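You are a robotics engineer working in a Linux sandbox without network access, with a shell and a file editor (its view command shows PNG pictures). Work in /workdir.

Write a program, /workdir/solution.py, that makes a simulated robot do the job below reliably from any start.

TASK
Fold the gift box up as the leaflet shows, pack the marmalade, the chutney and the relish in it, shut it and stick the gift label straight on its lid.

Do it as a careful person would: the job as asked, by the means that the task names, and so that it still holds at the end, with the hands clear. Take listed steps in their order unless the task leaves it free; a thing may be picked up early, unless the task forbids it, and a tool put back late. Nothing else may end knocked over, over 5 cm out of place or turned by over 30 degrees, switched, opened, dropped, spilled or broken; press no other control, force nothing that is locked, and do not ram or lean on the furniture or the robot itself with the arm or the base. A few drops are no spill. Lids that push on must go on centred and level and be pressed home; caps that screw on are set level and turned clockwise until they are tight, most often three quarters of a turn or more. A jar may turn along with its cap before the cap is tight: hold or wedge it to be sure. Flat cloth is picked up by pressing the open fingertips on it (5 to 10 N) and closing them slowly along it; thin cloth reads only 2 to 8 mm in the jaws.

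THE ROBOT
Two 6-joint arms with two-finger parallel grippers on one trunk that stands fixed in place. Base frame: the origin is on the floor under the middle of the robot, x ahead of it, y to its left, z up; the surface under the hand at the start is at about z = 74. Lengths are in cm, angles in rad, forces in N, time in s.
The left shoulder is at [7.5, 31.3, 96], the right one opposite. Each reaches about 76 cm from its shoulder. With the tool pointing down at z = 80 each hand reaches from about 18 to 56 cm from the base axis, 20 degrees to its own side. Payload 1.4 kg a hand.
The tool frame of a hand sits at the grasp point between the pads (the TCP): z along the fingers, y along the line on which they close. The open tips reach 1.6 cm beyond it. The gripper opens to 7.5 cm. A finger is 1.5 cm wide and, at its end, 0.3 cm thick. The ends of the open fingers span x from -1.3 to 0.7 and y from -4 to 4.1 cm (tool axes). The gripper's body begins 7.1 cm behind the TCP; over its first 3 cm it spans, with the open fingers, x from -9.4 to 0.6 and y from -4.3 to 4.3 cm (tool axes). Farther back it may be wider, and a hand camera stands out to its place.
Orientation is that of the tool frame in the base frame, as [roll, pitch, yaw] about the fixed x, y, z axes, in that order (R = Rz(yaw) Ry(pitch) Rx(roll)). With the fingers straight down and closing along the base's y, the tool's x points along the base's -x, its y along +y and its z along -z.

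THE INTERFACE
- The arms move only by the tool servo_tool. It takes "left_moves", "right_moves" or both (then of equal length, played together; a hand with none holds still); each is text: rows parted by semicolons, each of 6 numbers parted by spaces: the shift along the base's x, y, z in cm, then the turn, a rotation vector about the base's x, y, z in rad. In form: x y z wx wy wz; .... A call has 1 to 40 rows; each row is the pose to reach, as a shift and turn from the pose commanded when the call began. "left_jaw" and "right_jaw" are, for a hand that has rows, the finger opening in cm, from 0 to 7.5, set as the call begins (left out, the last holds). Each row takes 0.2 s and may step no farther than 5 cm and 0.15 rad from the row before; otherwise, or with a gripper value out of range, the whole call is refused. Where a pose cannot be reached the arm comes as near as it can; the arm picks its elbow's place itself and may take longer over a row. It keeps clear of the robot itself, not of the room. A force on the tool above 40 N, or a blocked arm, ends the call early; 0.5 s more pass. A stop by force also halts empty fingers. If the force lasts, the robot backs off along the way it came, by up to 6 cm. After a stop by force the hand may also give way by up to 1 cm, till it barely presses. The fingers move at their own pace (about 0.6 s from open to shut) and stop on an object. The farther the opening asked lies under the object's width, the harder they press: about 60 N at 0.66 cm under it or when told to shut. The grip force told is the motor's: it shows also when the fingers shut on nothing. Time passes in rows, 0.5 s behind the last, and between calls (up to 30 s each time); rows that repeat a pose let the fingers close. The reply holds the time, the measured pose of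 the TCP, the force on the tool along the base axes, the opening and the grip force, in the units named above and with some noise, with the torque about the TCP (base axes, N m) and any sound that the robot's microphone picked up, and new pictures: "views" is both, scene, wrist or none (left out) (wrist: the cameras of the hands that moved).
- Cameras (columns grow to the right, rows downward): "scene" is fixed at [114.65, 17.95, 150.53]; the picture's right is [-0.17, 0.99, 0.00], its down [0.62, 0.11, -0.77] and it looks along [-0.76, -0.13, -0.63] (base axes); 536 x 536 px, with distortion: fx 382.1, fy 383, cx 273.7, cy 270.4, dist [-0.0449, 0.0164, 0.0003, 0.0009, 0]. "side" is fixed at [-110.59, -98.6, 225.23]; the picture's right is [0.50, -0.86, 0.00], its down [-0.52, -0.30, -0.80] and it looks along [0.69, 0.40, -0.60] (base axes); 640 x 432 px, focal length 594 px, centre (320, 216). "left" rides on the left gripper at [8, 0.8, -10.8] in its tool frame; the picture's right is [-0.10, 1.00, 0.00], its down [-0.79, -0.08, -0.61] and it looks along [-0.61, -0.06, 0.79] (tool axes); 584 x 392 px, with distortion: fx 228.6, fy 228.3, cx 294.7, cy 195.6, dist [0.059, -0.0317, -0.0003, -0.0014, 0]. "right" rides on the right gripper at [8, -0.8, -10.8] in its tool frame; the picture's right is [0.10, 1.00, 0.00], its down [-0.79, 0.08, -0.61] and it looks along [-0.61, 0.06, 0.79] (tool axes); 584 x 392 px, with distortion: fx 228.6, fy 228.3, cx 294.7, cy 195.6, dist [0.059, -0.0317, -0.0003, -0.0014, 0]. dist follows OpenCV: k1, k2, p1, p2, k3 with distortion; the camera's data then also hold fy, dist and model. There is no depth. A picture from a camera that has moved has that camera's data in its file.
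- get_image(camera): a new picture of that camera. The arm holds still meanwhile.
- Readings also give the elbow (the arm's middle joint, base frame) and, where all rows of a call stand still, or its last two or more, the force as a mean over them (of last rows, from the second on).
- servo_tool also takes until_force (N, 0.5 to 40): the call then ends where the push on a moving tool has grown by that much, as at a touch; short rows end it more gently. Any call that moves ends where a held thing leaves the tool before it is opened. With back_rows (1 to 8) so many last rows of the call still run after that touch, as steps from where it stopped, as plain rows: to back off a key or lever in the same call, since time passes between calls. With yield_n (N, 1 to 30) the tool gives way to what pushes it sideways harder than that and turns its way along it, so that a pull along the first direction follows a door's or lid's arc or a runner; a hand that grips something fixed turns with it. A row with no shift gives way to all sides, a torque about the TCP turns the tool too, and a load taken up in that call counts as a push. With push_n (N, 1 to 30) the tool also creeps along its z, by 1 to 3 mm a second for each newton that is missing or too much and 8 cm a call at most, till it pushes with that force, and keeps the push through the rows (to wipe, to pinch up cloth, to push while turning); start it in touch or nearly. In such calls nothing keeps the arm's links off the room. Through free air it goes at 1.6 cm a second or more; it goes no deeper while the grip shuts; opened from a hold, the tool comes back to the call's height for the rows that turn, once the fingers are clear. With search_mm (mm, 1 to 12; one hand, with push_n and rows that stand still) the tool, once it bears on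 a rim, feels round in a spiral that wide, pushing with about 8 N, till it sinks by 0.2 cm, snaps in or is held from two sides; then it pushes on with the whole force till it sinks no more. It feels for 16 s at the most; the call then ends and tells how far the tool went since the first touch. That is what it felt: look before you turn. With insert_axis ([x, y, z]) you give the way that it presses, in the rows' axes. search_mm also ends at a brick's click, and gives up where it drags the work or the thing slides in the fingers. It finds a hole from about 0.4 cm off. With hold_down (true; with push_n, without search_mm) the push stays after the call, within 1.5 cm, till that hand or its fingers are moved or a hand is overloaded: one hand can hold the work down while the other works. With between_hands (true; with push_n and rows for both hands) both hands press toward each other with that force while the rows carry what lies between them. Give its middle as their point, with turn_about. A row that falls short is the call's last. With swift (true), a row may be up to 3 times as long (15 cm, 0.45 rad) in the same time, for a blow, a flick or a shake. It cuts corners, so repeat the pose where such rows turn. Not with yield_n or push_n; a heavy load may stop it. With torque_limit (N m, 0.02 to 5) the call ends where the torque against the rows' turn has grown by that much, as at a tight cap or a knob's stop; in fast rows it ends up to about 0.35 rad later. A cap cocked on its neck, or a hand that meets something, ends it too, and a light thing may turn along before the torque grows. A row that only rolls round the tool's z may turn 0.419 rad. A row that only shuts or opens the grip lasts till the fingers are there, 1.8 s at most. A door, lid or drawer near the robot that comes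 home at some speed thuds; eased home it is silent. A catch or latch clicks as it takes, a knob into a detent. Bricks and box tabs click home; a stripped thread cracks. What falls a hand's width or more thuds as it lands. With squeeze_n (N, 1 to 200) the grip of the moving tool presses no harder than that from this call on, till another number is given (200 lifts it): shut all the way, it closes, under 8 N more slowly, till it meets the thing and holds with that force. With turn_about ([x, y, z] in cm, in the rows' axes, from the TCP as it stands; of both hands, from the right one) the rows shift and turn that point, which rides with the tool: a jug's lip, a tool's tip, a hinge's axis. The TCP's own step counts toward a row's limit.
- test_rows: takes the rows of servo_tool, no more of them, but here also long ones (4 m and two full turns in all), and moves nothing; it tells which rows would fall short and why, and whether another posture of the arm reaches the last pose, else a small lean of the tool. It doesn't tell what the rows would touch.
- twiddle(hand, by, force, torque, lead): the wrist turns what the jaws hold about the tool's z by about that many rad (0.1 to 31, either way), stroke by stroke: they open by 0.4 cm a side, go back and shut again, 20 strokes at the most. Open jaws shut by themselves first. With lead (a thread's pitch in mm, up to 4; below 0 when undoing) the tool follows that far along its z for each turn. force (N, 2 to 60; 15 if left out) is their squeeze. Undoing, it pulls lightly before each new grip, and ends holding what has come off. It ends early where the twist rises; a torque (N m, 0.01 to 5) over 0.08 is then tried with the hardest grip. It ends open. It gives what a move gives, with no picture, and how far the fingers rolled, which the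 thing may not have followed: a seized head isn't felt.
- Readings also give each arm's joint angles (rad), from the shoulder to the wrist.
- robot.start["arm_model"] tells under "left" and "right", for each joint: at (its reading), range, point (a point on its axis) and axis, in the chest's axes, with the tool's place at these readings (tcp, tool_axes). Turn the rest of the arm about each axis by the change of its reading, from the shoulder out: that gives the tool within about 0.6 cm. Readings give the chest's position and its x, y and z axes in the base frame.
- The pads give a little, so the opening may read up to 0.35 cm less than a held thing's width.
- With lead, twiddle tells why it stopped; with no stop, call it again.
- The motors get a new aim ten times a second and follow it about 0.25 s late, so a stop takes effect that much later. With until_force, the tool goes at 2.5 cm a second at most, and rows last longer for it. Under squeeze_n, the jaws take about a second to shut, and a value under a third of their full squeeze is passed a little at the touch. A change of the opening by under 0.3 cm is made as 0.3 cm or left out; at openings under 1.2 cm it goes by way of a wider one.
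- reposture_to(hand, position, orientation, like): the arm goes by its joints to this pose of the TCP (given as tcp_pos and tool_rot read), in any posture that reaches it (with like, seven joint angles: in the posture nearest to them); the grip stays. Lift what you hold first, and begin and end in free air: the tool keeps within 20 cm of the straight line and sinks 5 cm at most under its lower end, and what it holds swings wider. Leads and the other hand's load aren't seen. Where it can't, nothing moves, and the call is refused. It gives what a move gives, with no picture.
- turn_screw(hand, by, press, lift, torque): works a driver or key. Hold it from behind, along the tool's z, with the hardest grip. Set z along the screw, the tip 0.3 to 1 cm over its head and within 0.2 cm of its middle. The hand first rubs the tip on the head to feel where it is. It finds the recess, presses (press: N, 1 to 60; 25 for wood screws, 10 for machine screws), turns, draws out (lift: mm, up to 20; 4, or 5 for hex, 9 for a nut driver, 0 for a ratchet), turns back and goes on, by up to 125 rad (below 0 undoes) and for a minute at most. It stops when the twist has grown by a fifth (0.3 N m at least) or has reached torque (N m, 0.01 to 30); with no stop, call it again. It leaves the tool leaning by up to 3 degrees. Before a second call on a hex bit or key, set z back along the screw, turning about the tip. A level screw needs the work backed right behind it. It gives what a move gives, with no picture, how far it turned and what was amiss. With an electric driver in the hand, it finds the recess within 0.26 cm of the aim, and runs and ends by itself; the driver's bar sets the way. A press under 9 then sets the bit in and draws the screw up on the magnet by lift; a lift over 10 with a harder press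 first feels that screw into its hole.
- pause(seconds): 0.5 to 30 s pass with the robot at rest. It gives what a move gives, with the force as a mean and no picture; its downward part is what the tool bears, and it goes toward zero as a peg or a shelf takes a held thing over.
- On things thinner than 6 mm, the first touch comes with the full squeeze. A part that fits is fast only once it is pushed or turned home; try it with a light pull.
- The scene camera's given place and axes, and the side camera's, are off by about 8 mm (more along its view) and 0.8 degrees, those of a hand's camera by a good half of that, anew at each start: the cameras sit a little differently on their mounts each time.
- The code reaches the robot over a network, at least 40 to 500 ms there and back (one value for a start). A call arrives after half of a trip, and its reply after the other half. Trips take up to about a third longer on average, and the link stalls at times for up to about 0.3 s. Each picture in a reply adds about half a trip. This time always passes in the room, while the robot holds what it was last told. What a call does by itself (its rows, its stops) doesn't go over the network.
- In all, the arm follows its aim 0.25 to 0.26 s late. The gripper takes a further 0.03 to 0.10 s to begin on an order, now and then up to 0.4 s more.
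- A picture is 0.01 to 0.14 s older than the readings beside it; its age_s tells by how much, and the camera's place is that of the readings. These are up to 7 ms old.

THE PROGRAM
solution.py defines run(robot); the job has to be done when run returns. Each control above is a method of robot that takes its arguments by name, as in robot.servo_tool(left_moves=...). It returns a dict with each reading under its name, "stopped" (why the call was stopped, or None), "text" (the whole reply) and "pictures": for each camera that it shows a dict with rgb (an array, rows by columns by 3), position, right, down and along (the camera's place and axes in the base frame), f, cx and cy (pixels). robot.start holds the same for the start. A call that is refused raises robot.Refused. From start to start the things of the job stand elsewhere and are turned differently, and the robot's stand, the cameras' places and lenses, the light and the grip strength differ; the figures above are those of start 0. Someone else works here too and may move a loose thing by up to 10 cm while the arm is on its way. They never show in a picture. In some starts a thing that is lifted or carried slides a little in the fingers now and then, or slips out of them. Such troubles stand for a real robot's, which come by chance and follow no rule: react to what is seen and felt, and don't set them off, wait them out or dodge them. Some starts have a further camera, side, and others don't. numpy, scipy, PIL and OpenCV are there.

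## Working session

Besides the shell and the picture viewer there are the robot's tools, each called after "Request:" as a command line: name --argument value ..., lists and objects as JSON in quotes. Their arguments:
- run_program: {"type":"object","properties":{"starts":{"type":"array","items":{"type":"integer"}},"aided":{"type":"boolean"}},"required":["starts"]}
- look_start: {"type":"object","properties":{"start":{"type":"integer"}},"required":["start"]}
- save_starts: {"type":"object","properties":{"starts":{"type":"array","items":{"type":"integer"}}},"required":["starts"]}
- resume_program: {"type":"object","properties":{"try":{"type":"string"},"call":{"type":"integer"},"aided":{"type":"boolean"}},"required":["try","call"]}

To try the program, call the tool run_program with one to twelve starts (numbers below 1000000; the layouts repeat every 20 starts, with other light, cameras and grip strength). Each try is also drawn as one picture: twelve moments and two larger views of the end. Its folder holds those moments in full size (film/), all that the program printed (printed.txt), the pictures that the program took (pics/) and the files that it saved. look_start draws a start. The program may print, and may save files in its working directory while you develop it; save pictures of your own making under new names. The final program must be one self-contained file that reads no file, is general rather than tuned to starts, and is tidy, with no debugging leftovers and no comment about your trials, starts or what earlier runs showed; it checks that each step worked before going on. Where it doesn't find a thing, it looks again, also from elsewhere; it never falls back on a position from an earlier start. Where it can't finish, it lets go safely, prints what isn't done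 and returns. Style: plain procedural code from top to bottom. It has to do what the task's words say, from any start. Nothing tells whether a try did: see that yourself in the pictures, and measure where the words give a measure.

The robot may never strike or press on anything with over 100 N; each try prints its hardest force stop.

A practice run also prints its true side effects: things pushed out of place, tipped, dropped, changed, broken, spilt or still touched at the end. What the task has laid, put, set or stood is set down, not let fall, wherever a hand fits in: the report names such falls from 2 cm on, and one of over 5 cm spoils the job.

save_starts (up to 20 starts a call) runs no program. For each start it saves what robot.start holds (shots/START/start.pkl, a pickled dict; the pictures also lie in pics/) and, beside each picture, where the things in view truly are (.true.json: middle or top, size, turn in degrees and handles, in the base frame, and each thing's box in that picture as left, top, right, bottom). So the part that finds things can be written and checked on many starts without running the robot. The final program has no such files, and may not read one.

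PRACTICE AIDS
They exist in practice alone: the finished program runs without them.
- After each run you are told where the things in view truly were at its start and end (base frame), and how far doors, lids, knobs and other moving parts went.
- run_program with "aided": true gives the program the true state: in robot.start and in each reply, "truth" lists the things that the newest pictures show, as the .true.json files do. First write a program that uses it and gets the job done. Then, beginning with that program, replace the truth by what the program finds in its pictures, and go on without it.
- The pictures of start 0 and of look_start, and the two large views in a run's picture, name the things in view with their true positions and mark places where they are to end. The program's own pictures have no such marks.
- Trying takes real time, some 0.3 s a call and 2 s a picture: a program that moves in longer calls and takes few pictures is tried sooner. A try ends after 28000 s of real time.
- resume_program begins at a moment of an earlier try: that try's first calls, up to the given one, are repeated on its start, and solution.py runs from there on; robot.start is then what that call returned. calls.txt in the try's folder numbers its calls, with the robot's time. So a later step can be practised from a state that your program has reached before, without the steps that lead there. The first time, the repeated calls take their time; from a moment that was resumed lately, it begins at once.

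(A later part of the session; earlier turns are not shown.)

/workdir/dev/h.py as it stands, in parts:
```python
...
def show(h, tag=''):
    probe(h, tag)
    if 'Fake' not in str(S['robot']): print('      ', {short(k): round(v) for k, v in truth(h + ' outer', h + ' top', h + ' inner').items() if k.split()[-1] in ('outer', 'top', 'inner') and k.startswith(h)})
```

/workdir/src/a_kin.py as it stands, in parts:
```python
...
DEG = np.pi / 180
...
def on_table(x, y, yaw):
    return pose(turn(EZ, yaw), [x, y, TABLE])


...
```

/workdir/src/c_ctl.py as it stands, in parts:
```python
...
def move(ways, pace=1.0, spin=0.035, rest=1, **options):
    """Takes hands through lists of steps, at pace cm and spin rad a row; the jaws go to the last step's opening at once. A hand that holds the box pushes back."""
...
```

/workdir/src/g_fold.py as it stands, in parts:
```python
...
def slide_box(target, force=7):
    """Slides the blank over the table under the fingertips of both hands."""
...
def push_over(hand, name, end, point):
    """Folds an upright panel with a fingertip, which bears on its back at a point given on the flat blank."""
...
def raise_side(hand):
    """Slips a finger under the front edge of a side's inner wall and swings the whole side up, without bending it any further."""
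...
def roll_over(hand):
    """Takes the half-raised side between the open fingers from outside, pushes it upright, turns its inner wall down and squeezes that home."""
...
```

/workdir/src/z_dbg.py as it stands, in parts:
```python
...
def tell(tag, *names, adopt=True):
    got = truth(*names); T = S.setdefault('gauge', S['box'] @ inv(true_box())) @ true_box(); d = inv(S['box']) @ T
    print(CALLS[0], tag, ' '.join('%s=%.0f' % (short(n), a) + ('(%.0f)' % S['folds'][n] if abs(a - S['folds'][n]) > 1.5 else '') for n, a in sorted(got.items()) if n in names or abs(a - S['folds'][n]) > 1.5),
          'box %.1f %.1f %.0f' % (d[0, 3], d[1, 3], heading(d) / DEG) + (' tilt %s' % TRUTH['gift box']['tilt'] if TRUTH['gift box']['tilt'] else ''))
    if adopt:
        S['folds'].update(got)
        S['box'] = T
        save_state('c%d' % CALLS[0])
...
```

```bash
cd /workdir && cat src/c_ctl.py src/d_cam.py src/z_dbg.py dev/h.py dev/f1.py
```

```text
# ---------------------------------------------------------------- moving the soft arms

FLEX = np.array([0, 0.09, 0.06, 0.45, 0.3, 0]) * DEG  # bend that the motors don't read, per N m
DRAG = np.array([0.35, 1.15, 1.05, 0.85, 0.95, 0.87]) * DEG  # how far friction keeps each joint behind its aim


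def motor_angles(hand):
    return np.delete(np.array(S['reply'][hand + '_joint angles']), 2)


def unread(hand, q):
    return S[hand]['offset'] + S[hand]['flex'] * gravity(hand, q)


def true_angles(hand):
    q = motor_angles(hand)
    return q + unread(hand, q)


def where(hand):
    return fk(hand, true_angles(hand))


def opening(hand):
    return S['reply'][hand + '_finger_gap']


def set_goal(hand, step):
    S[hand].update(goal=step, body=bodies(hand, step))


def anchor(hand):
    """Gives the arm its present pose as an absolute aim, so that later rows start from a known pose."""
    q = np.clip(motor_angles(hand), Q_LOW + 0.02, Q_HIGH - 0.02)
    T = fk(hand, q)
    S['reply'] = S['robot'].reposture_to(hand=hand, position=T[:3, 3].tolist(), like=np.insert(q, 2, 0).tolist(),
                                         orientation=Rotation.from_matrix(T[:3, :3]).as_euler('xyz').tolist())
    S[hand].update(aim=T, want=q, way=np.zeros(6))
    set_goal(hand, Step(where(hand), S[hand]['goal'].jaw))


def between(A, B, t):
    return placed(rotvec(t * logrot(B[:3, :3] @ A[:3, :3].T)) @ A[:3, :3], (1 - t) * apply(A, TIP) + t * apply(B, TIP), TIP)


def apart(A, B):
    return max(np.linalg.norm(apply(A, p) - apply(B, p)) for p in (TIP, ZERO)), np.linalg.norm(logrot(B[:3, :3] @ A[:3, :3].T))


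def aim_for(hand, T, force, point):
    """The pose to command so that the tool truly comes to T against the joints' friction and pushes with force."""
    arm = S[hand]
    q = ik(hand, T)[0]
    q = q - unread(hand, q) + give(hand, q, force, point)
    arm.update(way=np.clip(arm['way'] + (q - arm['want']) / (0.15 * DEG), -1, 1), want=q)
    drag = arm['drag'] * [1, 0.28 + 0.1 * abs(gravity(hand, q)[1]), 1, 1, 1, 1]
    return fk(hand, np.clip(q + arm['way'] * drag + arm['bias'], Q_LOW + 0.005, Q_HIGH - 0.005))


def rows_to(aims):
    """The aims of each hand, with as many aims between them as the limits on a row ask for."""
    rows = {hand: [S[hand]['aim']] for hand in aims}
    for together in zip(*aims.values()):
        count = max(int(max(length / 4.6, angle / 0.145)) + 1 for length, angle in (apart(rows[hand][-1], T) for hand, T in zip(aims, together)))
        for hand, T in zip(aims, together):
            rows[hand] += [between(rows[hand][-1], T, (k + 1) / count) for k in range(count)]
    return {hand: poses[1:] for hand, poses in rows.items()}


def send(aims, **options):
    """Plays lists of aims, one list for each hand. Card that only brushes past both fingers can stop a call, which is then taken up again."""
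    while all(aims.values()):
        rows = rows_to(aims)
        for hand in rows:
            start, part = S[hand]['aim'], rows[hand][:40]
            options[hand + '_moves'] = '; '.join(' '.join('%.5f' % v for v in np.r_[T[:3, 3] - start[:3, 3], logrot(T[:3, :3] @ start[:3, :3].T)]) for T in part)
            S[hand]['aim'] = part[-1]
        reply = S['reply'] = S['robot'].servo_tool(**options)
        stop, done = reply['stopped'], 40
        if any(float(cm) + 8 * float(rad) > 1.5 for cm, rad in re.findall(r'short by ([\d.]+) cm and ([\d.]+) rad', reply['text'])):
            stop = 'out of reach'
        if stop:
            rows = {hand: rows.get(hand, [S[hand]['aim']] * max(map(len, rows.values()))) for hand in SIDE}
            goals = {hand: S[hand]['goal'] for hand in SIDE}
            for hand in SIDE:
                anchor(hand)
            let_go = re.search(r'row (\d+) \((\w+) hand\): the held thing left', stop)
            if not let_go or S[let_go[2]]['laden']:
                raise Trouble('a move ended early: ' + stop)
            done = int(let_go[1]) - 1
            for hand in SIDE:
                set_goal(hand, goals[hand])
        aims = {hand: poses[done:] for hand, poses in rows.items()}


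def move(ways, pace=1.0, spin=0.035, rest=1, **options):
    """Takes hands through lists of steps, at pace cm and spin rad a row; the jaws go to the last step's opening at once. A hand that holds the box pushes back."""
    for hand, steps in list(ways.items()):
        holder = S[other(hand)]
        if holder['holding'] and not holder['goal'].jaw and any(np.any(step.force) for step in steps + [S[hand]['goal']]):
            ways.setdefault(other(hand), [holder['goal']._replace(force=np.r_[-step.force[:2], holder['goal'].force[2]]) for step in steps])
    aims = {hand: [] for hand in ways}
    for hand in ways:
        S[hand]['want'] = motor_angles(hand)
        if ways[hand][-1].jaw != S[hand]['goal'].jaw:
            options[hand + '_jaw'] = float(np.clip(ways[hand][-1].jaw, 0, 7.5))
    for together in zip(*ways.values()):
        legs = [(hand, S[hand]['goal'], step) for hand, step in zip(ways, together)]
        count = max(int(max(*np.divide(apart(a.pose, b.pose), [pace, spin]), np.linalg.norm(b.force - a.force) / 3) - 1e-6) + 1 for _, a, b in legs)
        for hand, a, b in legs:
            aims[hand] += [aim_for(hand, between(a.pose, b.pose, t), a.force + t * (b.force - a.force), b.point) for t in np.arange(1, count + 1) / count]
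            set_goal(hand, b)
    send({hand: rows + rows[-1:] * rest for hand, rows in aims.items()}, **options)


def play(hand, steps, **options):
    """Takes a hand through steps, with a call for each opening of the jaws."""
    for _, part in groupby(steps, lambda step: step.jaw):
        move({hand: list(part)}, **options)


def set_jaw(hand, jaw, rows=3, **options):
    """Moves the fingers alone."""
    set_goal(hand, S[hand]['goal']._replace(jaw=jaw))
    send({hand: [S[hand]['aim']] * rows}, **{hand + '_jaw': float(np.clip(jaw, 0, 7.5))}, **options)


def travel(hand, T, jaw=0):
    """Goes through free air to a pose, and adapts the model of the joints' friction to where the move has ended."""
    arm = S[hand]
    if arm['holding']:
        arm['holding'] = False
        move({hand: [Step(shift(height * EZ) @ arm['goal'].pose, arm['goal'].jaw) for height in (0, 3)]}, rest=0)
    anchor(hand)
    if jaw < arm['goal'].jaw:
        set_jaw(hand, jaw, squeeze_n=200)
    way = [ik(hand, arm['goal'].pose)[0]]
    way += find_way(hand, way[0], ik(hand, T)[0], arm['goal'].jaw)
    angles = np.concatenate([np.r_[joint_line(a, b, 3.5), [b]] for a, b in zip(way, way[1:])])
    move({hand: [Step(fk(hand, q), arm['goal'].jaw) for q in angles]}, pace=3.5, spin=0.14, rest=0)
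    miss = np.clip(arm['want'] - motor_angles(hand), -0.8 * DEG, 0.8 * DEG) * (arm['way'] * (way[-1] - way[-2]) > 2 * DEG)
    arm['drag'] = np.clip(arm['drag'] + 0.15 * miss * arm['way'], 0.5 * DRAG, 1.7 * DRAG)
    arm['bias'] = np.clip(arm['bias'] + 0.15 * miss, -0.5 * DEG, 0.5 * DEG)
    if np.linalg.norm(lag(hand)) > 0.6: probe(hand, 'travel')
    if jaw > arm['goal'].jaw:
        set_jaw(hand, jaw, squeeze_n=200)


def park(hand):
    travel(hand, pose(DOWN, [30, 38 * SIDE[hand], 98]))


def lag(hand):
    goal = S[hand]['goal']
    return apply(goal.pose, goal.point) - apply(where(hand), goal.point)


def follow(hand, steps, **options):
    """Takes a hand through steps one by one, pushing the harder the more it has fallen behind."""
    extra = ZERO
    for step in steps:
        move({hand: [step._replace(force=step.force + extra)]}, rest=0, **options)
        extra = 0.9 * extra + 1.6 * lag(hand)
        extra = extra / max(1, np.linalg.norm(extra) / 6)

# ---------------------------------------------------------------- cameras

View = namedtuple('View', 'rgb pose lens dist name')


def camera_pose(picture):
    return pose(np.array([picture['right'], picture['down'], picture['along']]).T, picture['position'])


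def view_of(name, picture):
    """A picture with the best known pose of its camera."""
    lens = np.array([[picture['f'], 0, picture['cx']], [0, picture.get('fy', picture['f']), picture['cy']], [0, 0, 1]])
    T = where(name) @ S[name]['mount'] if name in SIDE else S['cameras'][name]
    return View(np.asarray(picture['rgb']), T, lens, np.array(picture.get('dist', np.zeros(5)), float), name)


def look(name):
    S['reply'] = S['robot'].get_image(camera=name)
    return view_of(name, S['reply']['pictures'][name])


def project(view, points):
    x, y, z = np.moveaxis(apply(inv(view.pose), points), -1, 0)
    x, y = x / np.maximum(z, 0.01), y / np.maximum(z, 0.01)
    k1, k2, p1, p2, k3 = view.dist
    r2 = np.minimum(x * x + y * y, 2.6)
    scale = 1 + k1 * r2 + k2 * r2 ** 2 + k3 * r2 ** 3
    bent = np.stack([x * scale + 2 * p1 * x * y + p2 * (r2 + 2 * x * x), y * scale + p1 * (r2 + 2 * y * y) + 2 * p2 * x * y], -1)
    return np.where((x * x + y * y < 9)[..., None], bent * np.diag(view.lens)[:2] + view.lens[:2, 2], -999)


def rays(view, pixels):
    straight = cv2.undistortPoints(np.reshape(pixels, (-1, 1, 2)).astype(float), view.lens, view.dist)[:, 0]
    return np.c_[straight, np.ones(len(straight))] @ view.pose[:3, :3].T


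def on_level(view, pixels, z):
    way = rays(view, pixels)
    return view.pose[:3, 3] + way * (z - view.pose[2, 3]) / way[:, 2:]


def in_picture(view, pixels, border=3):
    return ((pixels > border) & (pixels < np.array(view.rgb.shape[1::-1]) - border)).all(-1)


def sample(image, pixels):
    """An image's values at an array of places, rows by columns by 2."""
    return cv2.remap(image, (pixels - 0.5).astype(np.float32), None, cv2.INTER_LINEAR, borderMode=cv2.BORDER_REPLICATE)

import pickle, os, time
np.set_printoptions(precision=2, suppress=True, linewidth=200)
LOG = []; TRUTH = {}; CALLS = [0]
LONG = {'front wall': 'front', 'back wall': 'back', 'tuck flap': 'tuck', 'lid': 'lid'}
for _s in SIDE: LONG.update({_s + ' front ear': _s + ' front ear', _s + ' back ear': _s + ' back ear', _s + ' outer wall': _s + ' outer', _s + ' wall top': _s + ' top', _s + ' inner wall': _s + ' inner', _s + ' lid wing': _s + ' wing'})
def short(n): return n if ' ' not in n else ''.join(w[0] for w in n.split())
class Spy:
    def __init__(self, robot): self.r = robot; self.start = robot.start; self.Refused = robot.Refused
    def __getattr__(self, k):
        def f(**kw):
            r = getattr(self.r, k)(**kw); CALLS[0] += 1
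            for t in r.get('truth', []) if r.get('pictures') else []: TRUTH[t['name']] = dict(t, call=CALLS[0])
            for l in r['text'].split('\n'):
                if any(w in l for w in ('out of reach', 'sound', 'heard', 'click', 'thud')) and 'can: row 1 (' not in l: print('!!', CALLS[0], l[:170])
            if r.get('stopped'): print('!! stopped', CALLS[0], r['stopped'][:80])
            return r
        return f
def save_state(name):
    pickle.dump(({k: v for k, v in S.items() if k not in ('robot', 'reply', 'left', 'right', 'blocks')}, {h: dict(S[h], goal=tuple(S[h]['goal'])) for h in SIDE}, {k: tuple(b) for k, b in S['blocks'].items()}, CALLS[0]), open(name + '.pkl', 'wb'))
def load_state(robot, path):
    a, arms, blocks, CALLS[0] = pickle.load(open(path if path[0] == '/' else '/workdir/runs/' + path + '.pkl', 'rb'))
    S.update(a); S['blocks'] = {k: Block(*b) for k, b in blocks.items()}
    for h in SIDE: S[h] = dict({'adrift': False, 'laden': False, 'holding': False}, **arms[h]); set_goal(h, Step(*arms[h]['goal']))
    if robot: S.update(robot=Spy(robot), reply=robot.start)
def truth(*names, cams=('scene', 'left', 'right', 'side')):
    c0 = CALLS[0]
    for cam in cams:
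        if cam not in S.get('cameras', cams): continue
        S['robot'].get_image(camera=cam)
        got = {LONG[n[9:]]: t['now'] for n, t in TRUTH.items() if 'now' in t and t['call'] > c0}
        if all(n in got for n in names) and TRUTH['gift box']['call'] > c0: break
    return got
def true_box():
    b = TRUTH['gift box']; yaw = (b['yaw'] + 90) * DEG
    d = [(np.arctan2(t['axis'][1], t['axis'][0]) - yaw + np.pi / 4) % (np.pi / 2) - np.pi / 4 for n, t in TRUTH.items() if 'wall' in n and t['call'] == b['call']]
    return on_table(*b['centre'][:2], yaw + np.mean(d + [0]))
def tell(tag, *names, adopt=True):
    got = truth(*names); T = S.setdefault('gauge', S['box'] @ inv(true_box())) @ true_box(); d = inv(S['box']) @ T
    print(CALLS[0], tag, ' '.join('%s=%.0f' % (short(n), a) + ('(%.0f)' % S['folds'][n] if abs(a - S['folds'][n]) > 1.5 else '') for n, a in sorted(got.items()) if n in names or abs(a - S['folds'][n]) > 1.5),
          'box %.1f %.1f %.0f' % (d[0, 3], d[1, 3], heading(d) / DEG) + (' tilt %s' % TRUTH['gift box']['tilt'] if TRUTH['gift box']['tilt'] else ''))
    if adopt:
        S['folds'].update(got)
        S['box'] = T
        save_state('c%d' % CALLS[0])
def inbox(p): return apply(inv(S['box']), p)
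def descr(step):
    T = inv(S['box']) @ step.pose
    return '(%.1f %.1f %.1f z%+.0f%+.0f%+.0f x%+.0f%+.0f%+.0f)' % (*apply(T, TIP), *T[:3, 2] * 9, *T[:3, 0] * 9)
def say(tag, hand, spare, *steps):
    if S.get('verbose', 1) > 1 or spare < 0.15: print(' ', tag, hand[0], '%.2f' % spare, *[descr(s) for s in steps[:S.get('verbose', 1) * 3 - 3]])
def peek(hand, *names):
    if S.get('robot'): tell('top lag %.1f' % np.linalg.norm(lag(hand)), *names, adopt=False)
class Fake:
    """Robot that follows its aims at once, for trying the planning offline."""
    Refused = KeyError
    def servo_tool(self, **kw):
        CALLS[0] += 1; r = {'stopped': None, 'text': ''}
        for h in SIDE: r.update({h + '_joint angles': np.insert(S[h]['want'] - give(h, S[h]['want'], S[h]['goal'].force, S[h]['goal'].point), 2, 0), h + '_finger_gap': max(S[h]['goal'].jaw, 6.5 * (kw.get('squeeze_n') == 12))})
        return r
    def reposture_to(self, **kw): CALLS[0] += 1; return S['reply']
def offline(path):
    load_state(None, path); S['robot'] = Fake(); S['reply'] = S['robot'].servo_tool(); globals()['tell'] = lambda *a, **k: None; S['verbose'] = 2

def keep(name, *cams):
    """Saves pictures with the state, for working on the vision offline."""
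    pics = {}
    for c in cams or SIDE:
        p = S['robot'].get_image(camera=c)['pictures'][c]; pics[c] = (dict(p), where(c) @ S[c]['mount'] if c in SIDE else None)
    pickle.dump(dict(pics=pics, box=S['box'], folds=dict(S['folds']), bodies={h: body(h, true_angles(h), opening(h)) for h in SIDE}), open('k_%s.pkl' % name, 'wb'))
def why(hand, step, alone=True):
    q, m = ik(hand, step.pose); a = body(hand, q, step.jaw); q2 = q + give(hand, q, step.force, step.point); b = body(hand, q2, step.jaw)
    o = {'limit%s' % q.round(1): (20 * (min(m, (q2 - Q_LOW).min(), (Q_HIGH - q2).min()) - .05), 0), 'arms': (min(arms_gap(a, S[other(hand)]['body'][0]) - 1.5, arms_gap(b, S[other(hand)]['body'][1]) - 2.5), 0)}
    def put(k, g): o[k] = (g.min(), g.argmin())
    put('table', a[:, 2] - TABLE + .6 * ON_FINGER - RADII - MARGINS)
    for k, bl in S['blocks'].items(): put(k, block_distance(bl, a) - RADII - MARGINS)
    for k, f in panel_frames(step.folds).items(): put(k, panel_distance(k, f, a) + 9 * (k in step.touch) * ON_FINGER - RADII - MARGINS)
    put('trunk', np.min([block_distance(bl, p) for bl in TRUNK for p in (a, b)], 0) - RADII - .8)
    if alone: del o['arms']
    k = min(o, key=lambda k: o[k][0]); return '%s#%d %.2f' % (k, o[k][1], o[k][0])
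def chosen(hand, plans, spares, costs, purpose):
    steps, spare = plans[costs.argmin()], spares[:, costs.argmin()]
    say(purpose, hand, spare.min(), steps[1], steps[len(steps) // 2], steps[-3])
    if spare.min() < -0.4 and S.get('verbose', 1) > 1:
        full = np.array([[slack(hand, s, True) for s in p] for p in plans])
        for k in np.argsort(-full.min(1))[:3]: print('    step', full[k].argmin(), descr(plans[k][full[k].argmin()]), why(hand, plans[k][full[k].argmin()]))
    elif spare.min() < 0.1: print('  tight: step', spare.argmin(), 'of', len(steps), why(hand, steps[spare.argmin()]))
def probe(hand, tag=''):
    r = S['reply']; g = S[hand]['goal']
    if hand + '_wrist_force' in r: print('   ', CALLS[0], tag, 'at', inbox(apply(where(hand), g.point)), 'lag', S['box'][:3, :3].T @ lag(hand), 'rot', (S['box'][:3, :3].T @ logrot(g.pose[:3, :3] @ where(hand)[:3, :3].T) / DEG).round(0), 'F', (S['box'][:3, :3].T @ r[hand + '_wrist_force']).round(0), 'gap', opening(hand), r[hand + '_finger_force'])
def resume(robot, job):
    load_state(robot, FROM)
    try: job()
    except Trouble as e: print('TROUBLE', e)
def watch(hand, name):
    if 'Fake' in str(S['robot']): return
    names = [name] + [PANELS[name].parent] * (PANELS[name].parent != 'base'); got = truth(*names); g = S[hand]['goal']
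    box = S['gauge'] @ true_box()
    print('   ', CALLS[0], 'want %.0f' % (g.folds or {}).get(name, -1), [got.get(n) for n in names], 'on panel', apply(inv(panel_frames({**got, 'box': box})[name]) @ where(hand), g.point), 'lag', (S['box'][:3, :3].T @ lag(hand)).round(1))
def start_fold(hand, name, places, least=9):
    for k in range(3):
        if S['folds'][name] + ('inner' in name) * S['folds'][name.replace('inner', 'top')] >= least: return
        pinch_up(hand, name, places); tell('pinched', name)
FLAP = lambda s: [(x, s * y) for x in (-4, -2, 0, 2, 4) for y in (18, 20, 22)]
BASE = [(x, y) for x in (-3, -1.5, 0, 1.5, 3) for y in (-8, -6, -4, 4, 6, 8)]
CARRY = [dict(back=a, tuck=b) for a, b in [(20,70),(50,45),(80,20),(110,-10),(135,-40),(153,-60),(130,-35),(105,-15),(85,0)]]
def show(h, tag=''):
    probe(h, tag)
    if 'Fake' not in str(S['robot']): print('      ', {short(k): round(v) for k, v in truth(h + ' outer', h + ' top', h + ' inner').items() if k.split()[-1] in ('outer', 'top', 'inner') and k.startswith(h)})
def job():
    start_fold('left', 'left inner', [-1, 0, 1]); start_fold('right', 'right inner', [-1, 0, 1])
    sweep_over('left', 'front', [-6, -3, 3], 148); tell('swept', 'front')
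    take_up('left', 'tuck', [0, 3, 5.5], CARRY, ON_FLAP); S['folds'].update(back=69, tuck=-10); tell('scooped', 'back', 'lid', 'tuck', 'front')
    slide_box(on_table(38.5, -3.5, 1.5 * DEG)); S['folds'].update(back=52); tell('slid', 'back', 'front')
    for h, s in SIDE.items():
        for n, x in [(h + ' front ear', -8.3), (h + ' back ear', 8.3)]:
            for k in range(3):
                if S['folds'][n] < 74: push_over(h, n, 155, (x, s * 13.3)); tell('pushed', n, 'front', 'back')
    raise_side('left'); tell('raised', 'left outer', 'left top', 'left inner')
```

```bash
cd /workdir && cat src/g_fold.py
```

```text
# ---------------------------------------------------------------- ways to fold

def attitudes():
    """Tool axes spread evenly from pointing down to pointing level."""
    k = np.arange(170) + 0.5
    tilt, toward = np.arccos(1 - k / 170), k * np.pi * (3 - 5 ** 0.5)
    return (turn(EZ, toward[:, None]) @ turn(EY, tilt[:, None]) @ turn(EZ, np.arange(0, 360, 15) * DEG - toward[:, None]) @ DOWN).reshape(-1, 3, 3)


ATTITUDES = attitudes()
NAIL = np.array([0, 0, 1.35])
ON_BASE = [(x, y) for x in (-3.5, 0, 3.5) for y in (1, 4.5, 8)]
ON_FLAP = [(x, y) for x in (-4.5, -2, 1, 4) for y in (14.5, 15.7)]


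def presses(hand, spots, scenes, force):
    """Poses in which the shut fingers press on spots of the lying card and are clear of everything in all scenes, and their room."""
    axes = ATTITUDES[ATTITUDES[:, 2, 2] < -0.72][::2]
    spots, axes = np.repeat([[x, y, CARD + 0.3] for x, y in spots], len(axes), 0), np.tile(axes, (len(spots), 1, 1))
    spare = np.full(len(axes), 9.0)
    for changes in [{}] + scenes:
        step = Step(placed(axes, apply(changes.get('box', S['box']), spots), NAIL), 0, -force * EZ, TIP, changes, tuple(set(lying()) - set(changes)))
        spare = np.minimum(spare, slack_of_reachable(hand, step, spare > -0.3, True))
    if spare.max() < -0.3:
        raise Trouble('the %s hand has no room to hold the box' % hand)
    return Step(placed(axes, apply(S['box'], spots), NAIL)[spare > -0.3], 0, -force * EZ), spare[spare > -0.3]


def make_way(hand, steps):
    """Parks a hand if it stands in the way of the other hand's steps."""
    if min(arms_slack(bodies(other(hand), step), S[hand]['body']) for step in steps) < 1.5:
        park(hand)


def best_plans(hand, plans, costs, purpose):
    spare = rate(hand, plans)
    costs = tightness(spare).max(0) + tightness(spare).mean(0) + costs
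    chosen(hand, plans, spare, costs, purpose)
    if spare.min(0).max() < -0.4:
        raise Trouble('the %s hand has no room to %s' % (hand, purpose))
    return [(plans[k], costs[k]) for k in np.argsort(costs)[:20] if spare[:, k].min() >= -0.4]


def hold_for(hand, rated, spots):
    """Picks the plan for a hand and the place of the other hand that go together best, and holds the box down there."""
    holder, scenes = other(hand), [step.folds for step in rated[0][0] if step.folds]
    holds, spare = presses(holder, [(x, y * SIDE[holder]) for x, y in spots], scenes[::-1], 18)
    balls = bodies(holder, holds)
    stays = (np.abs(holds.pose - S[holder]['goal'].pose) < [0.05, 0.05, 0.05, 0.5]).all((1, 2)) & S[holder]['holding']
    room = np.array([np.min([arms_slack(balls, bodies(hand, step)) for step in steps], 0) for steps, _ in rated])
    spin = np.array([np.max([abs(np.cross(apply(step.pose, step.point) - apply(holds.pose, TIP), step.force)[:, 2]) for step in steps], 0) for steps, _ in rated])
    costs = 0.03 * spin + 0.04 * np.linalg.norm(apply(holds.pose, TIP) - S['box'][:3, 3], axis=1) + tightness(spare) + 3 * tightness(room / 5) + 0.7 * holds.pose[:, 2, 2] - stays + 99 * (room < 0) + [[cost] for _, cost in rated]
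    plan, hold = np.unravel_index(costs.argmin(), costs.shape)
    say('hold', holder, min(spare[hold], room[plan, hold]), Step(holds.pose[hold]), rated[plan][0][1])
    if room[plan, hold] < 0:
        raise Trouble('the hands have no room side by side')
    if not stays[hold]:
        T = holds.pose[hold]
        if not S[hand]['laden']:
            make_way(hand, [Step(shift(height * EZ) @ T) for height in (0, 3)])
        travel(holder, shift(2 * EZ) @ T)
        move({holder: [Step(T), Step(T, force=holds.force)]}, pace=0.5)
        S[holder]['holding'] = True
    return rated[plan][0]


def slide_box(target, force=7):
    """Slides the blank over the table under the fingertips of both hands."""
    start = S['box']
    scenes = [{'box': between(start, target, t)} for t in np.linspace(0.2, 1, 5)]
    ways = {}
    for hand, s in SIDE.items():
        spots = [(x, s * y) for x in (-3.5, 0, 3.5) for y in (12, 15)] + [(9, s * 12)] * (S['folds']['back'] < 3)
        holds, spare = presses(hand, spots, scenes, force)
        inmost = (s * apply(inv(start), bodies(hand, holds)[1])[..., 1] - RADII)[:, :-len(FOREARM)].min(1)
        T = holds.pose[np.argmin(tightness(spare) + tightness(inmost / 4) + 0.7 * holds.pose[:, 2, 2])]
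        make_way(other(hand), [Step(T)])
        travel(hand, shift(2 * EZ) @ T)
        places = [apply(box @ inv(start) @ T, NAIL) for box in [start] + [scene['box'] for scene in scenes]]
        rub = [0.38 * force * (b - a) / (np.linalg.norm(b - a) + 0.05) for a, b in zip(places, places[1:])]
        ways[hand] = [Step(T), Step(T, force=-force * EZ)] + [Step(placed(T[:3, :3], p, NAIL), force=f - force * EZ) for p, f in zip(places, rub[:1] + rub)]
    move(ways, pace=0.6)
    for _ in range(2):
        move({hand: [S[hand]['goal']._replace(force=S[hand]['goal'].force + lag(hand) * [1.3, 1.3, 0])] for hand in SIDE})
    S['box'] = target
    move({hand: [Step(way[-1].pose), Step(shift(2.5 * EZ) @ way[-1].pose)] for hand, way in ways.items()}, rest=0)


def across(frame, tilt, lean, flip):
    """Tool axes that close across a crease: tilted in the sense of the fold, and leaning along the crease."""
    return frame[:3, :3] @ folded(tilt) @ turn(EX, lean * DEG) @ turn(EZ, flip * np.pi / 2) @ DOWN


def pad_end(lean, flip, half):
    """The lowest point of a pad; half is its distance from the jaws' middle toward the panel's free edge."""
    return np.array([0.6 * np.sign(lean * flip), -flip * half, 1.6])


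def pinch_up(hand, name, places):
    """Starts a fold in a panel that lies on the table: one fingertip slides up to the edge, the other stands behind the crease, and the hand tips over."""
    frame, rest, length = crease(name), S['folds'][name] * DEG, panel_length(name)
    span = length * np.cos(rest)
    jaw, tilt = min(7.5, span + 1), 37 - S['folds'][name]
    touch = lying(0.8)

    def plan(place, lean, flip):
        heel, toe = pad_end(lean, flip, -jaw / 2), pad_end(lean, flip, jaw / 2)

        def step(point, out, height, tilt, down=0, push=0):
            return Step(placed(across(frame, tilt, lean, flip), apply(frame, [out, place, height - CARD / 2]), point), jaw, frame[:3, :3] @ [-push, 0, -down], point, None, touch)
        behind = span - 0.3 - jaw
        return [step(toe, span + 0.9, 2 + length * np.sin(rest), -7), step(toe, span + 0.7, 0, -6), step(toe, span + 0.7, 0, -6, 2), step(toe, span - 0.3, 0, -6, 2, 3.3),
                step(heel, behind, CARD, -2.5, 15), step(heel, behind, 0.4, tilt / 2, 18), step(heel, behind, 0.4, tilt, 18), step(heel, behind, 1, tilt), step(heel, behind, 4.4, tilt / 2)]
    choices = [(place, lean, flip) for place in places for lean in range(-30, 31, 6) for flip in (1, -1)]
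    steps = best_plans(hand, [plan(*choice) for choice in choices], [0.01 * abs(lean) for _, lean, _ in choices], 'pinch the ' + name)[0][0]
    make_way(other(hand), steps)
    travel(hand, steps[0].pose, jaw)
    move({hand: steps[1:4]}, pace=0.3)
    toe, heel = steps[3].point, steps[4].point
    print('  toe', apply(inv(frame) @ where(hand), toe) - [span, 0, -.14], end='')
    stand = placed(steps[4].pose[:3, :3], [*apply(where(hand), toe)[:2], TABLE], toe)
    move({hand: [Step(stand, jaw, -2.5 * EZ, toe), Step(stand, jaw, -18 * EZ, (5 * heel + toe) / 6)]}, pace=0.3)
    set_jaw(hand, span - 0.6, 1, squeeze_n=10)
    heel = heel * [1, opening(hand) / jaw, 1]
    foot = np.minimum(apply(where(hand), heel), [np.inf, np.inf, TABLE + 0.4])
    move({hand: [step._replace(pose=placed(step.pose[:3, :3], foot, heel), jaw=span - 0.6, point=heel) for step in steps[5:7]]}, rest=0)
    print('  gaps %.2f %.2f foot %.2f' % (2 * abs(heel[1]), opening(hand), apply(inv(frame), foot)[0]))
    set_jaw(hand, 7.5, squeeze_n=200)
    move({hand: [step._replace(jaw=7.5) for step in steps[7:]]}, pace=1.5, spin=0.08, rest=0)
    note_fold(name, S['folds'][name] + tilt)


def scoop(name, stance, jaw, tilt, angle, push=1, out=0, up=0):
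    """The step in which the outer finger of the open hand bears on a panel's edge or, once the panel leans away, on its back."""
    place, lean, flip = stance
    frame, length = crease(name), panel_length(name)
    depth = np.interp(angle, [55, 85, 120], [np.clip(length * np.sin(S['folds'][name] * DEG) - 0.45, 0.3, 1.8), 2.4, 1.8])
    tip = folded(angle) @ [length, place, -CARD / 2] - depth * folded(max(angle, 90 + tilt)) @ EX + folded(tilt) @ [out, 0, up]
    force = push * frame[:3, :3] @ folded(angle) @ [-np.interp(angle - tilt, [25, 65], [2.5, 0]), 0, resistance(name, angle) / np.hypot(*tip[::2])]
    point = pad_end(lean, flip, jaw / 2)
    return Step(placed(across(frame, tilt, lean, flip), apply(frame, tip), point), jaw, force, point, {name: angle}, lying() + (name,))


def scoop_to(name, stance, jaw, first, last, end):
    rest = S['folds'][name]
    return ([scoop(name, stance, jaw, first, rest, 0, out, up) for out, up in [(0.9, 2.5), (0.9, 0), (0.1, 0)]]
            + [scoop(name, stance, jaw, np.interp(angle, [60, 90], [first, last]), angle) for angle in np.linspace(rest, end, int((end - rest) / 14) + 2)])


def stances(places, most=33):
    return [(place, lean, flip) for place in places for lean in np.linspace(-most, most, 7) for flip in (1, -1)]


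def sweep_over(hand, name, places, end):
    """Folds a panel whose edge is off the table far over, and lets it come back gently."""
    rest = rest_after(name, end)

    def plan(stance, first, last):
        back = [scoop(name, stance, 3.5, last, rest + part * (end - rest), part) for part in (0.75, 0.5, 0.25)]
        return scoop_to(name, stance, 3.5, first, last, end) + back + [scoop(name, stance, 3.5, last, rest, 0, 1, up) for up in (0, 5)]
    choices = [(stance, first, last) for stance in stances(places) for first, last in [(-8, 0), (-14, -14)]]
    steps = hold_for(hand, best_plans(hand, [plan(*choice) for choice in choices], [0.004 * abs(stance[1]) for stance, _, _ in choices], 'fold the ' + name), ON_BASE)
    travel(hand, steps[0].pose, 3.5)
    low = [step for step in steps[1:-5] if step.folds[name] < max(65, S['folds'][name] + 1)]
    move({hand: low}, pace=0.4)
    follow(hand, steps[1 + len(low):-5] + steps[-6:-5], pace=0.5); peek(hand, name)
    move({hand: steps[-5:]}, rest=0)
    note_fold(name, end)


def take_up(hand, name, places, carry, spots=None):
    """Raises a panel whose edge is off the table till the fingers can grip it, and carries it through a list of folds."""
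    upright = panel_frames({name: 90})[name]

    def plan(stance, first):
        grip = scoop(name, stance, 4.5, 0, 90, 0, 2.1)

        def carried(folds, jaw=0, back=0):
            T = panel_frames(folds)[name] @ inv(upright) @ grip.pose @ shift([0, 0, -back])
            return Step(T, jaw, carrying_force(folds, name, T[:3, 3]) * (jaw == 0), ZERO, folds, grip.touch)
        return (scoop_to(name, stance, 4.5, first, 0, 90) + [scoop(name, stance, 1.5, 0, 90)] + [carried(folds) for folds in [{name: 90}] + carry]
                + [carried(carry[-1], 3.5), carried(carry[-1], 3.5, 3.5)])
    choices = [(stance, first) for stance in stances(places) for first in (-15, -8, -1)]
    rated = best_plans(hand, [plan(*choice) for choice in choices], [0.004 * abs(stance[1]) + 0.01 * abs(first + 10) for stance, first in choices], 'raise the ' + name)
    split = -len(carry) - 2
    steps = hold_for(hand, [(steps[:split] if spots else steps, cost) for steps, cost in rated], ON_BASE)
    steps = next(whole for whole, _ in rated if whole[0] is steps[0])
    travel(hand, steps[0].pose, steps[0].jaw)
    play(hand, steps[1:split], pace=0.4)
    set_jaw(hand, 0, 1); print('  grip', opening(hand))
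    S[hand]['laden'] = True
    if spots:
        hold_for(hand, [(steps[split - 1:], 0)], spots)
    move({hand: steps[split:-2]})
    S[hand]['laden'] = False
    set_jaw(hand, 3.5, 1)
    move({hand: steps[-2:]}, rest=0)


def carrying_force(folds, held, point):
    """The push at a point of the held panel that keeps the first of the folds against its crease, with a little pull away from the crease."""
    name = next(iter(folds))
    frame, torque = crease(name, folds), resistance(name, folds[name])
    if name != held:
        point, torque = crease(held, folds)[:3, 3], torque - resistance(held, folds[held], 90)
    arm = apply(inv(frame), point) * [1, 0, 1]
    return frame[:3, :3] @ (np.cross(-EY, arm) * torque / (arm @ arm) + unit(arm))


def attitude_chain(spares):
    """The cheapest smooth chain of attitudes through stations; each of spares gives the room at its station for the attitudes wanted."""
    turns = np.zeros((len(ATTITUDES), 1))
    chains, costs, least = np.zeros((1, 0), int), np.zeros(1), np.full(1, 9.0)
    for spare_at in spares:
        spare = spare_at(turns.min(1) < 0.5)
        total = costs + np.where(turns < 0.5, 2 * turns ** 2, 1e9)
        kept = np.argsort(total.min(1) + tightness(spare))[:np.clip((spare > -1).sum(), 1, 300)]
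        before = total.argmin(1)[kept]
        chains, costs, least = np.c_[chains[before], kept], total[kept, before] + tightness(spare[kept]), np.minimum(least[before], spare[kept])
        turns = np.arccos(np.clip((ATTITUDES.reshape(-1, 9) @ ATTITUDES[kept].reshape(-1, 9).T - 1) / 2, -1, 1))
    best = np.argmin(costs + len(spares) * tightness(least))
    return least[best], ATTITUDES[chains[best]]


def push_over(hand, name, end, point):
    """Folds an upright panel with a fingertip, which bears on its back at a point given on the flat blank."""
    rest, back = S['folds'][name], rest_after(name, end)
    angles = np.linspace(rest, end, int((end - rest) / 18) + 2)
    radius = (point - PANELS[name].hinge[:2]) @ PANELS[name].out[:2]
    touched = min(PANELS, key=lambda panel: outside(PANELS[panel].corners, np.array(point)))

    def step(finger, R, angle, torque=0, gap=0):
        T = panel_frames({name: angle})[touched]
        reach = 0.3 + np.abs(T[:3, 2] @ R)[..., :2] @ [0.3, 0.15 * (finger == 0)]
        nail = NAIL + 2.65 * finger * EY
        at = apply(T, [*point, 0]) - np.multiply.outer(reach + gap, T[:3, 2])
        return Step(placed(R, at, nail), 5 * abs(finger), torque / radius * T[:3, 2], nail, {name: angle}, () if gap else (touched,))

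    def room(finger, angle, gap, wanted):
        spare = slack_of_reachable(hand, step(finger, ATTITUDES, angle, gap=gap), wanted, True)
        return np.minimum(np.minimum(spare, 4 * spare), slack_of_reachable(hand, step(finger, ATTITUDES, angle), spare > -0.25, True))
    plans = []
    for finger in (0, 1, -1):
        plans.append(attitude_chain([partial(room, finger, angle, np.interp(angle, [50, 110], [1.5, 0.8])) for angle in angles]) + (finger,))
        if plans[-1][0] > 0.25:
            break
    spare, chain, finger = max(plans, key=lambda plan: plan[0])
    steps = [step(finger, R, angle, resistance(name, angle)) for R, angle in zip(chain, angles)]
    say('push %d' % finger, hand, spare, steps[0], steps[len(steps) // 2], steps[-1])
    if spare < -0.4:
        raise Trouble('the %s hand has no room to fold the %s' % (hand, name))
    hold_for(hand, [(steps, 0)], ON_BASE + [(0, 13)])
    travel(hand, *step(finger, chain[0], rest, gap=1.5)[:2])
    move({hand: steps}, pace=0.6, rest=2)
    way = [(R, angle) for R, angle in zip(chain, angles) if angle > back - 18][::-1]
    move({hand: [step(finger, R, angle, max(resistance(name, angle, end), 0)) for R, angle in way] + [step(finger, *way[-1], gap=0.8)]}, spin=0.06, rest=0)
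    note_fold(name, end)


def raise_side(hand):
    """Slips a finger under the front edge of a side's inner wall and swings the whole side up, without bending it any further."""
    outer, inner, s = hand + ' outer', hand + ' inner', SIDE[hand]
    jaw, end = 5.5, 86

    def plan(tilt, yaw):
        R = S['box'][:3, :3] @ turn(EZ, -s * yaw * DEG) @ turn(EY, -tilt * DEG) @ turn(EZ, s * np.pi / 2) @ DOWN

        def step(angle, bend=0, ahead=0.6, up=0):
            folds = {outer: angle, inner: S['folds'][inner] + bend}
            edge = apply(panel_frames(folds)[inner], [-5.15, s * np.interp(angle, [0, 60], [22, 21]), 0])
            point = np.array([0.6, -np.sign(R[2, 1]) * jaw / 2, 1.6 - np.interp(angle, [20, 60], [under / -R[2, 2], 2.4])])
            return Step(placed(R, edge + S['box'][:3, :3] @ [ahead, 0, up], point), jaw, ZERO, point, folds, (inner,))
        return ([step(start, 0, -2, 3), step(start, 0, -2), step(start)] + [step(angle, 16) for angle in np.linspace(start + 5, end, 7)]
                + [step(angle, 8) for angle in (70, 55)] + [step(38), step(36, 0, -3)])
    start, under = S['folds'][outer], min(apply(panel_frames()[inner], [0, s * 22, 0])[2] - TABLE - 0.35, 1.5)
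    choices = [(tilt, yaw) for tilt in (42, 47, 52) for yaw in range(-24, 25, 8)]
    steps = hold_for(hand, best_plans(hand, [plan(*choice) for choice in choices], [0.01 * abs(yaw) - 0.02 * tilt for tilt, yaw in choices], 'raise its side'), ON_BASE)
    travel(hand, steps[0].pose, jaw)
    for k in range(1, 10, 2): move({hand: steps[k:k + 2]}, pace=0.5); watch(hand, inner)
    move({hand: steps[11:]}, pace=0.5)
    note_fold(outer, end)


def ear_hold(hand):
    """Steps that set a fingertip on the top edge of each ear of the hand's side and draw the two together, which pulls the front and back walls upright."""
    ears = (hand + ' front ear', hand + ' back ear')

    def plan(lean, flip, tilt):
        def step(part, force, height=0):
            folds = {name: S['folds'][name] + min(rate * part, 1) * (end - S['folds'][name]) for names, end, rate in [(('front', 'back'), 92, 1), (ears, 90, 2)] for name in names}
            frames = panel_frames(folds)
            a, b = (apply(frames[ear], [x * (10.96 - 0.3 * part), (13.5 + 0.5 * part) * SIDE[hand], CARD / 2]) for ear, x in zip(ears, (-1, 1)))
            x = unit(a - b)
            y = unit(np.cross(EZ, x))
            R = across(pose(np.array([x, y, np.cross(x, y)]).T, a), -tilt * part ** 2, lean, flip)
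            return Step(placed(R, (a + b) / 2 + height * EZ, TIP), min(np.linalg.norm(a - b) - 0.3, 7.5), -force * EZ, TIP, folds, ears)
        return [step(0, 0, 2.5), step(0, 0), step(0, 9)] + [step(part, 8) for part in np.linspace(0, 1, 15)[1:]] + [step(1, 14)]
    choices = [(lean, flip, tilt) for lean in range(-30, 31, 10) for flip in (1, -1) for tilt in (0, 6, 12, 18)]
    return best_plans(hand, [plan(*choice) for choice in choices], [0.01 * abs(lean) + 0.01 * tilt for lean, _, tilt in choices], 'hold the walls up')[0][0]


def roll_over(hand):
    """Takes the half-raised side between the open fingers from outside, pushes it upright, turns its inner wall down and squeezes that home."""
    outer, top, inner = (hand + part for part in (' outer', ' top', ' inner'))
    frame, holder = crease(outer), other(hand)
    touch = (outer, top, inner, hand + ' front ear', hand + ' back ear')
    clear = apply(inv(frame) @ panel_frames()[inner], np.c_[PANELS[inner].corners, [0] * 4])[:, 0].max() + 3.5

    def plan(place, lean, flip):
        def step(out, height, tilt, jaw, wall=0, rolled=0, push=0, down=0):
            point = np.array([0, -flip * max(jaw, 0.95) / 2, 1.6])
            folds = {outer: wall, top: rolled / 2, inner: rolled / 2, **dict.fromkeys(['front', 'back'] * (wall == 90), 90)} if wall else None
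            return Step(placed(across(frame, tilt, lean, flip), apply(frame, [out, place, height]), point), jaw, -push * frame[:3, 0] - down * EZ, point, folds, touch if wall else ())
        return [step(clear, 5.2, -45, 4.4), step(5.5, 5, -45, 4.4, 60, 25, 1), step(2.8, 5, -45, 4.4, 82, 25, 1.5), step(0.9, 5.1, -42, 4.4, 90, 50, 3, 2), step(0.5, 5, -25, 4.4, 90, 85, 2.5, 2),
                step(0.4, 4.6, -10, 4.4, 90, 110, 2, 3), step(0.4, 3.6, -4, 3.6, 90, 140, 1.5, 5), step(0.3, 3, 0, 2.2, 90, 160, 1, 5), step(0.14, 3, 0, 0, 90, 180, 1, 3),
                step(1.2, 3, 0, 5, 90, 180), step(1.2, 9, 0, 5, 90, 180)]
    choices = [(place, lean, flip) for place in (-1, 0, 1) for lean in range(-42, 43, 6) for flip in (1, -1)]
    rated = best_plans(hand, [plan(*choice) for choice in choices], [0.004 * abs(lean) + 0.03 * abs(place) for place, lean, _ in choices], 'roll its side over')
    if S['folds'][holder + ' top'] > 45:
        steps, drawing = hold_for(hand, rated, ON_BASE), []
    else:
        steps, drawing = rated[0][0], ear_hold(holder)
        make_way(hand, drawing)
        travel(holder, drawing[0].pose, drawing[0].jaw)
        move({holder: drawing[1:3]}, pace=0.4)
    travel(hand, steps[0].pose, steps[0].jaw)
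    move({hand: steps[1:3]}, pace=0.6)
    play(holder, drawing[3:], pace=0.4, squeeze_n=4)
    return steps
```

```bash
cd /workdir && cat > dev/f1.py <<'EOF'
def job():
    slide_box(on_table(40, -3.5, -1 * DEG)); tell('slid', 'back', 'front')
    raise_side('left'); tell('raised', 'left outer', 'left top', 'left inner')
EOF
sed -i 's/^    S\[.box.\] = target$/    for hand in SIDE: probe(hand, "slide")\n    S["box"] = target/' src/g_fold.py && time ./go dev/f1.py 071_start9/c187 off
```

```text
  raise its side l 0.51 (-4.3 21.7 2.4 z+6-2-6 x-2-9-0) (-0.9 13.3 10.7 z+6-2-6 x-2-9-0) (-1.0 14.6 10.4 z+6-2-6 x-2-9-0)
  hold r 0.61 (-3.5 -0.9 0.3 z-1+3-8 x-9-0+1) (-4.3 21.3 2.5 z+6-3-6 x-4-8-0)
real	0m9.257s
user	0m8.274s
sys	0m1.129s
```

Request:
resume_program --try "071_start9" --call 187 --aided true

```text
start 9: the program ran to its end; ended at 624 s after 31 calls; force stops 0; side effects: jam box is still touched; jam box left inner is still touched; picture: runs/072_start9/film.png
truly, at the start (base frame, cm): gift box middle [35.3, 2.1, 74.1], turned -79.0 degrees; marmalade middle [43.5, 27.5, 76.7], turned 24.0 degrees; gift box inside top [35.7, 2.2, 74.3], turned -79.0 degrees; chutney middle [39.0, 34.4, 76.7], turned 33.0 degrees; relish middle [34.5, 41.2, 76.7], turned 42.0 degrees; gift label middle [41.8, -32.0, 81.5], turned -110.0 degrees; gift box front wall middle [26.6, 0.3, 74.1], turned to 0.0 degrees (shut 90.0, open 0.0); gift box right front ear middle [29.1, -11.4, 74.1], turned to -0.0 degrees (shut 90.0, open 0.0); gift box right outer wall middle [37.9, -10.8, 74.1], turned to -0.0 degrees (shut 90.0, open 0.0); gift box left front ear middle [24.3, 12.1, 74.1], turned to -0.0 degrees (shut 90.0, open 0.0); gift box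 right wall top middle [38.6, -14.3, 74.1], turned to 0.0 degrees (shut 90.0, open 0.0); gift box left inner wall middle [31.3, 21.9, 74.1], turned to 0.0 degrees (shut 90.0, open 0.0); gift box left outer wall middle [32.7, 14.9, 74.1], turned to -0.0 degrees (shut 90.0, open 0.0); gift box back wall middle [44.0, 3.8, 74.1], turned to -0.0 degrees (shut 90.0, open 0.0); gift box left wall top middle [32.0, 18.4, 74.1], turned to 0.0 degrees (shut 90.0, open 0.0); gift box right inner wall middle [39.3, -17.7, 74.1], turned to 0.0 degrees (shut 90.0, open 0.0)
truly, at the end (base frame, cm): gift box middle [39.8, -2.4, 74.1], turned -88.0 degrees; marmalade middle [43.5, 27.5, 76.7], turned 24.0 degrees; gift box inside top [40.2, -2.3, 74.3], turned -88.0 degrees; chutney middle [39.0, 34.4, 76.7], turned 33.0 degrees; relish middle [34.5, 41.2, 76.7], turned 42.0 degrees; gift label middle [41.8, -32.0, 81.5], turned -110.0 degrees; gift box left inner wall middle [39.4, 13.3, 82.6], turned to 16.6 degrees (shut 90.0, open 0.0); gift box right front ear middle [35.2, -12.1, 78.1], turned to 87.1 degrees (shut 90.0, open 0.0); gift box right back ear middle [45.6, -11.9, 78.1], turned to 84.9 degrees (shut 90.0, open 0.0); gift box right outer wall middle [40.1, -15.4, 74.1], turned to 0.0 degrees (shut 90.0, open 0.0); gift box left wall top middle [39.4, 11.9, 79.4], turned to 1.6 degrees (shut 90.0, open 0.0); gift box front wall middle [32.7, -2.5, 77.0], turned to 62.8 degrees (shut 90.0, open 0.0); gift box back wall middle [47.4, -2.1, 76.8], turned to 53.0 degrees (shut 90.0, open 0.0); gift box left front ear middle [34.7, 7.4, 78.1], turned to 81.4 degrees (shut 90.0, open 0.0); gift box left outer wall middle [39.5, 9.6, 76.6], turned to 49.8 degrees (shut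 90.0, open 0.0); gift box right wall top middle [40.2, -19.0, 74.2], turned to 0.3 degrees (shut 90.0, open 0.0)
truly, parts that move: gift box front wall turns from 90 (shut) to 0 (open) degrees: 0 at the start, 0 to 137.1 on the way, 62.8 at the end; gift box right front ear turns from 90 (shut) to 0 (open) degrees: -0 at the start, -4.4 to 164.1 on the way, 87.1 at the end; gift box right outer wall turns from 90 (shut) to 0 (open) degrees: -0 at the start, -0 to 0.1 on the way, 0 at the end; gift box left front ear turns from 90 (shut) to 0 (open) degrees: -0 at the start, -4.4 to 151.1 on the way, 81.4 at the end; gift box right wall top turns from 90 (shut) to 0 (open) degrees: 0 at the start, -0.6 to 0.3 on the way, 0.3 at the end; gift box left inner wall turns from 90 (shut) to 0 (open) degrees: 0 at the start, -0.1 to 39.3 on the way, 16.6 at the end; gift box left outer wall turns from 90 (shut) to 0 (open) degrees: -0 at the start, -0 to 78.3 on the way, 49.8 at the end; gift box back wall turns from 90 (shut) to 0 (open) degrees: -0 at the start, -0 to 110.2 on the way, 53 at the end
    195 slide at [ 5.93 13.28  0.48] lag [-0.59  0.06 -0.15] rot [-0.  1. -1.] F [-9.  4.  9.] gap 0.0 46.0
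    195 slide at [ -3.27 -15.71   0.45] lag [-0.05  0.14 -0.12] rot [ 0.  0. -0.] F [-1.  1. 14.] gap 0.0 45.3
200 slid  box -0.2 0.2 1
    208 want 14 [14.0, 0.4] on panel [-4.66 21.81 -0.19] lag [ 0.1  0.2 -0. ]
    210 want 30 [25.3, 7.2] on panel [-4.68 21.81 -0.2 ] lag [ 0.1 -0.4  0.4]
    212 want 30 [31.0, 10.5] on panel [-4.59 21.58 -0.19] lag [ 0.  -0.8  0.4]
    214 want 30 [21.7, 5.4] on panel [-4.22 20.63 -1.18] lag [-0.3 -0.5 -0.1]
    216 want 22 [19.3, 3.6] on panel [-4.46 20.46 -1.59] lag [-0.1 -0.  -0. ]
218 raised li=17(14) lo=50(42) lt=2 box 0.0 0.0 -0
```

```bash
cd /workdir && cat > dev/f1.py <<'EOF'
def job():
    push_over('left', 'front', 100, (-10.5, 5)); tell('pushed', 'front', 'left outer')
    push_over('left', 'back', 100, (18.5, 12.5)); tell('pushed', 'back', 'front', 'left outer')
    steps = roll_over('left'); show('left')
    for st in steps[3:-2]:
        move({'left': [st]}, pace=0.4); show('left')
EOF
time ./go dev/f1.py 072_start9/c218 off; ./pv 072 -2: 1.5
```

```text
  push 0 l 0.72 (-8.3 5.1 4.0 z+5+2-7 x-1+9+2) (-6.3 5.1 4.8 z+5+2-7 x-1+9+2) (-5.2 5.1 4.8 z+5+2-7 x-1+9+2)
  hold r 0.38 (0.0 -12.9 0.4 z+0+5-8 x-8-4-3) (-7.3 5.1 4.5 z+5+2-7 x-1+9+2)
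  push 0 l 0.72 (13.2 12.3 10.5 z-0-8-4 x-8-2+4) (6.7 12.3 12.9 z-1-7-5 x-8-1+3) (3.1 12.3 12.7 z-1-7-5 x-8-1+3)
  hold r 0.54 (0.1 -13.0 0.4 z+5+0-8 x+0+9+0) (10.1 12.3 12.1 z-0-8-4 x-8-2+4)
  roll its side over l 0.58 (-1.0 13.8 6.7 z+5-5-5 x-7-4-4) (-1.0 8.1 5.1 z+5-1-7 x-7-1-5) (-1.0 9.5 3.1 z+5+0-7 x-7-0-5)
  hold the walls up r 1.27 (0.6 -9.8 6.7 z+0+2-9 x+0+9+2) (0.3 -9.5 6.2 z+1+2-9 x-0+9+2) (0.0 -9.5 5.2 z+3+2-8 x-0+9+1)
real	0m5.996s
user	0m6.798s
sys	0m0.263s
```

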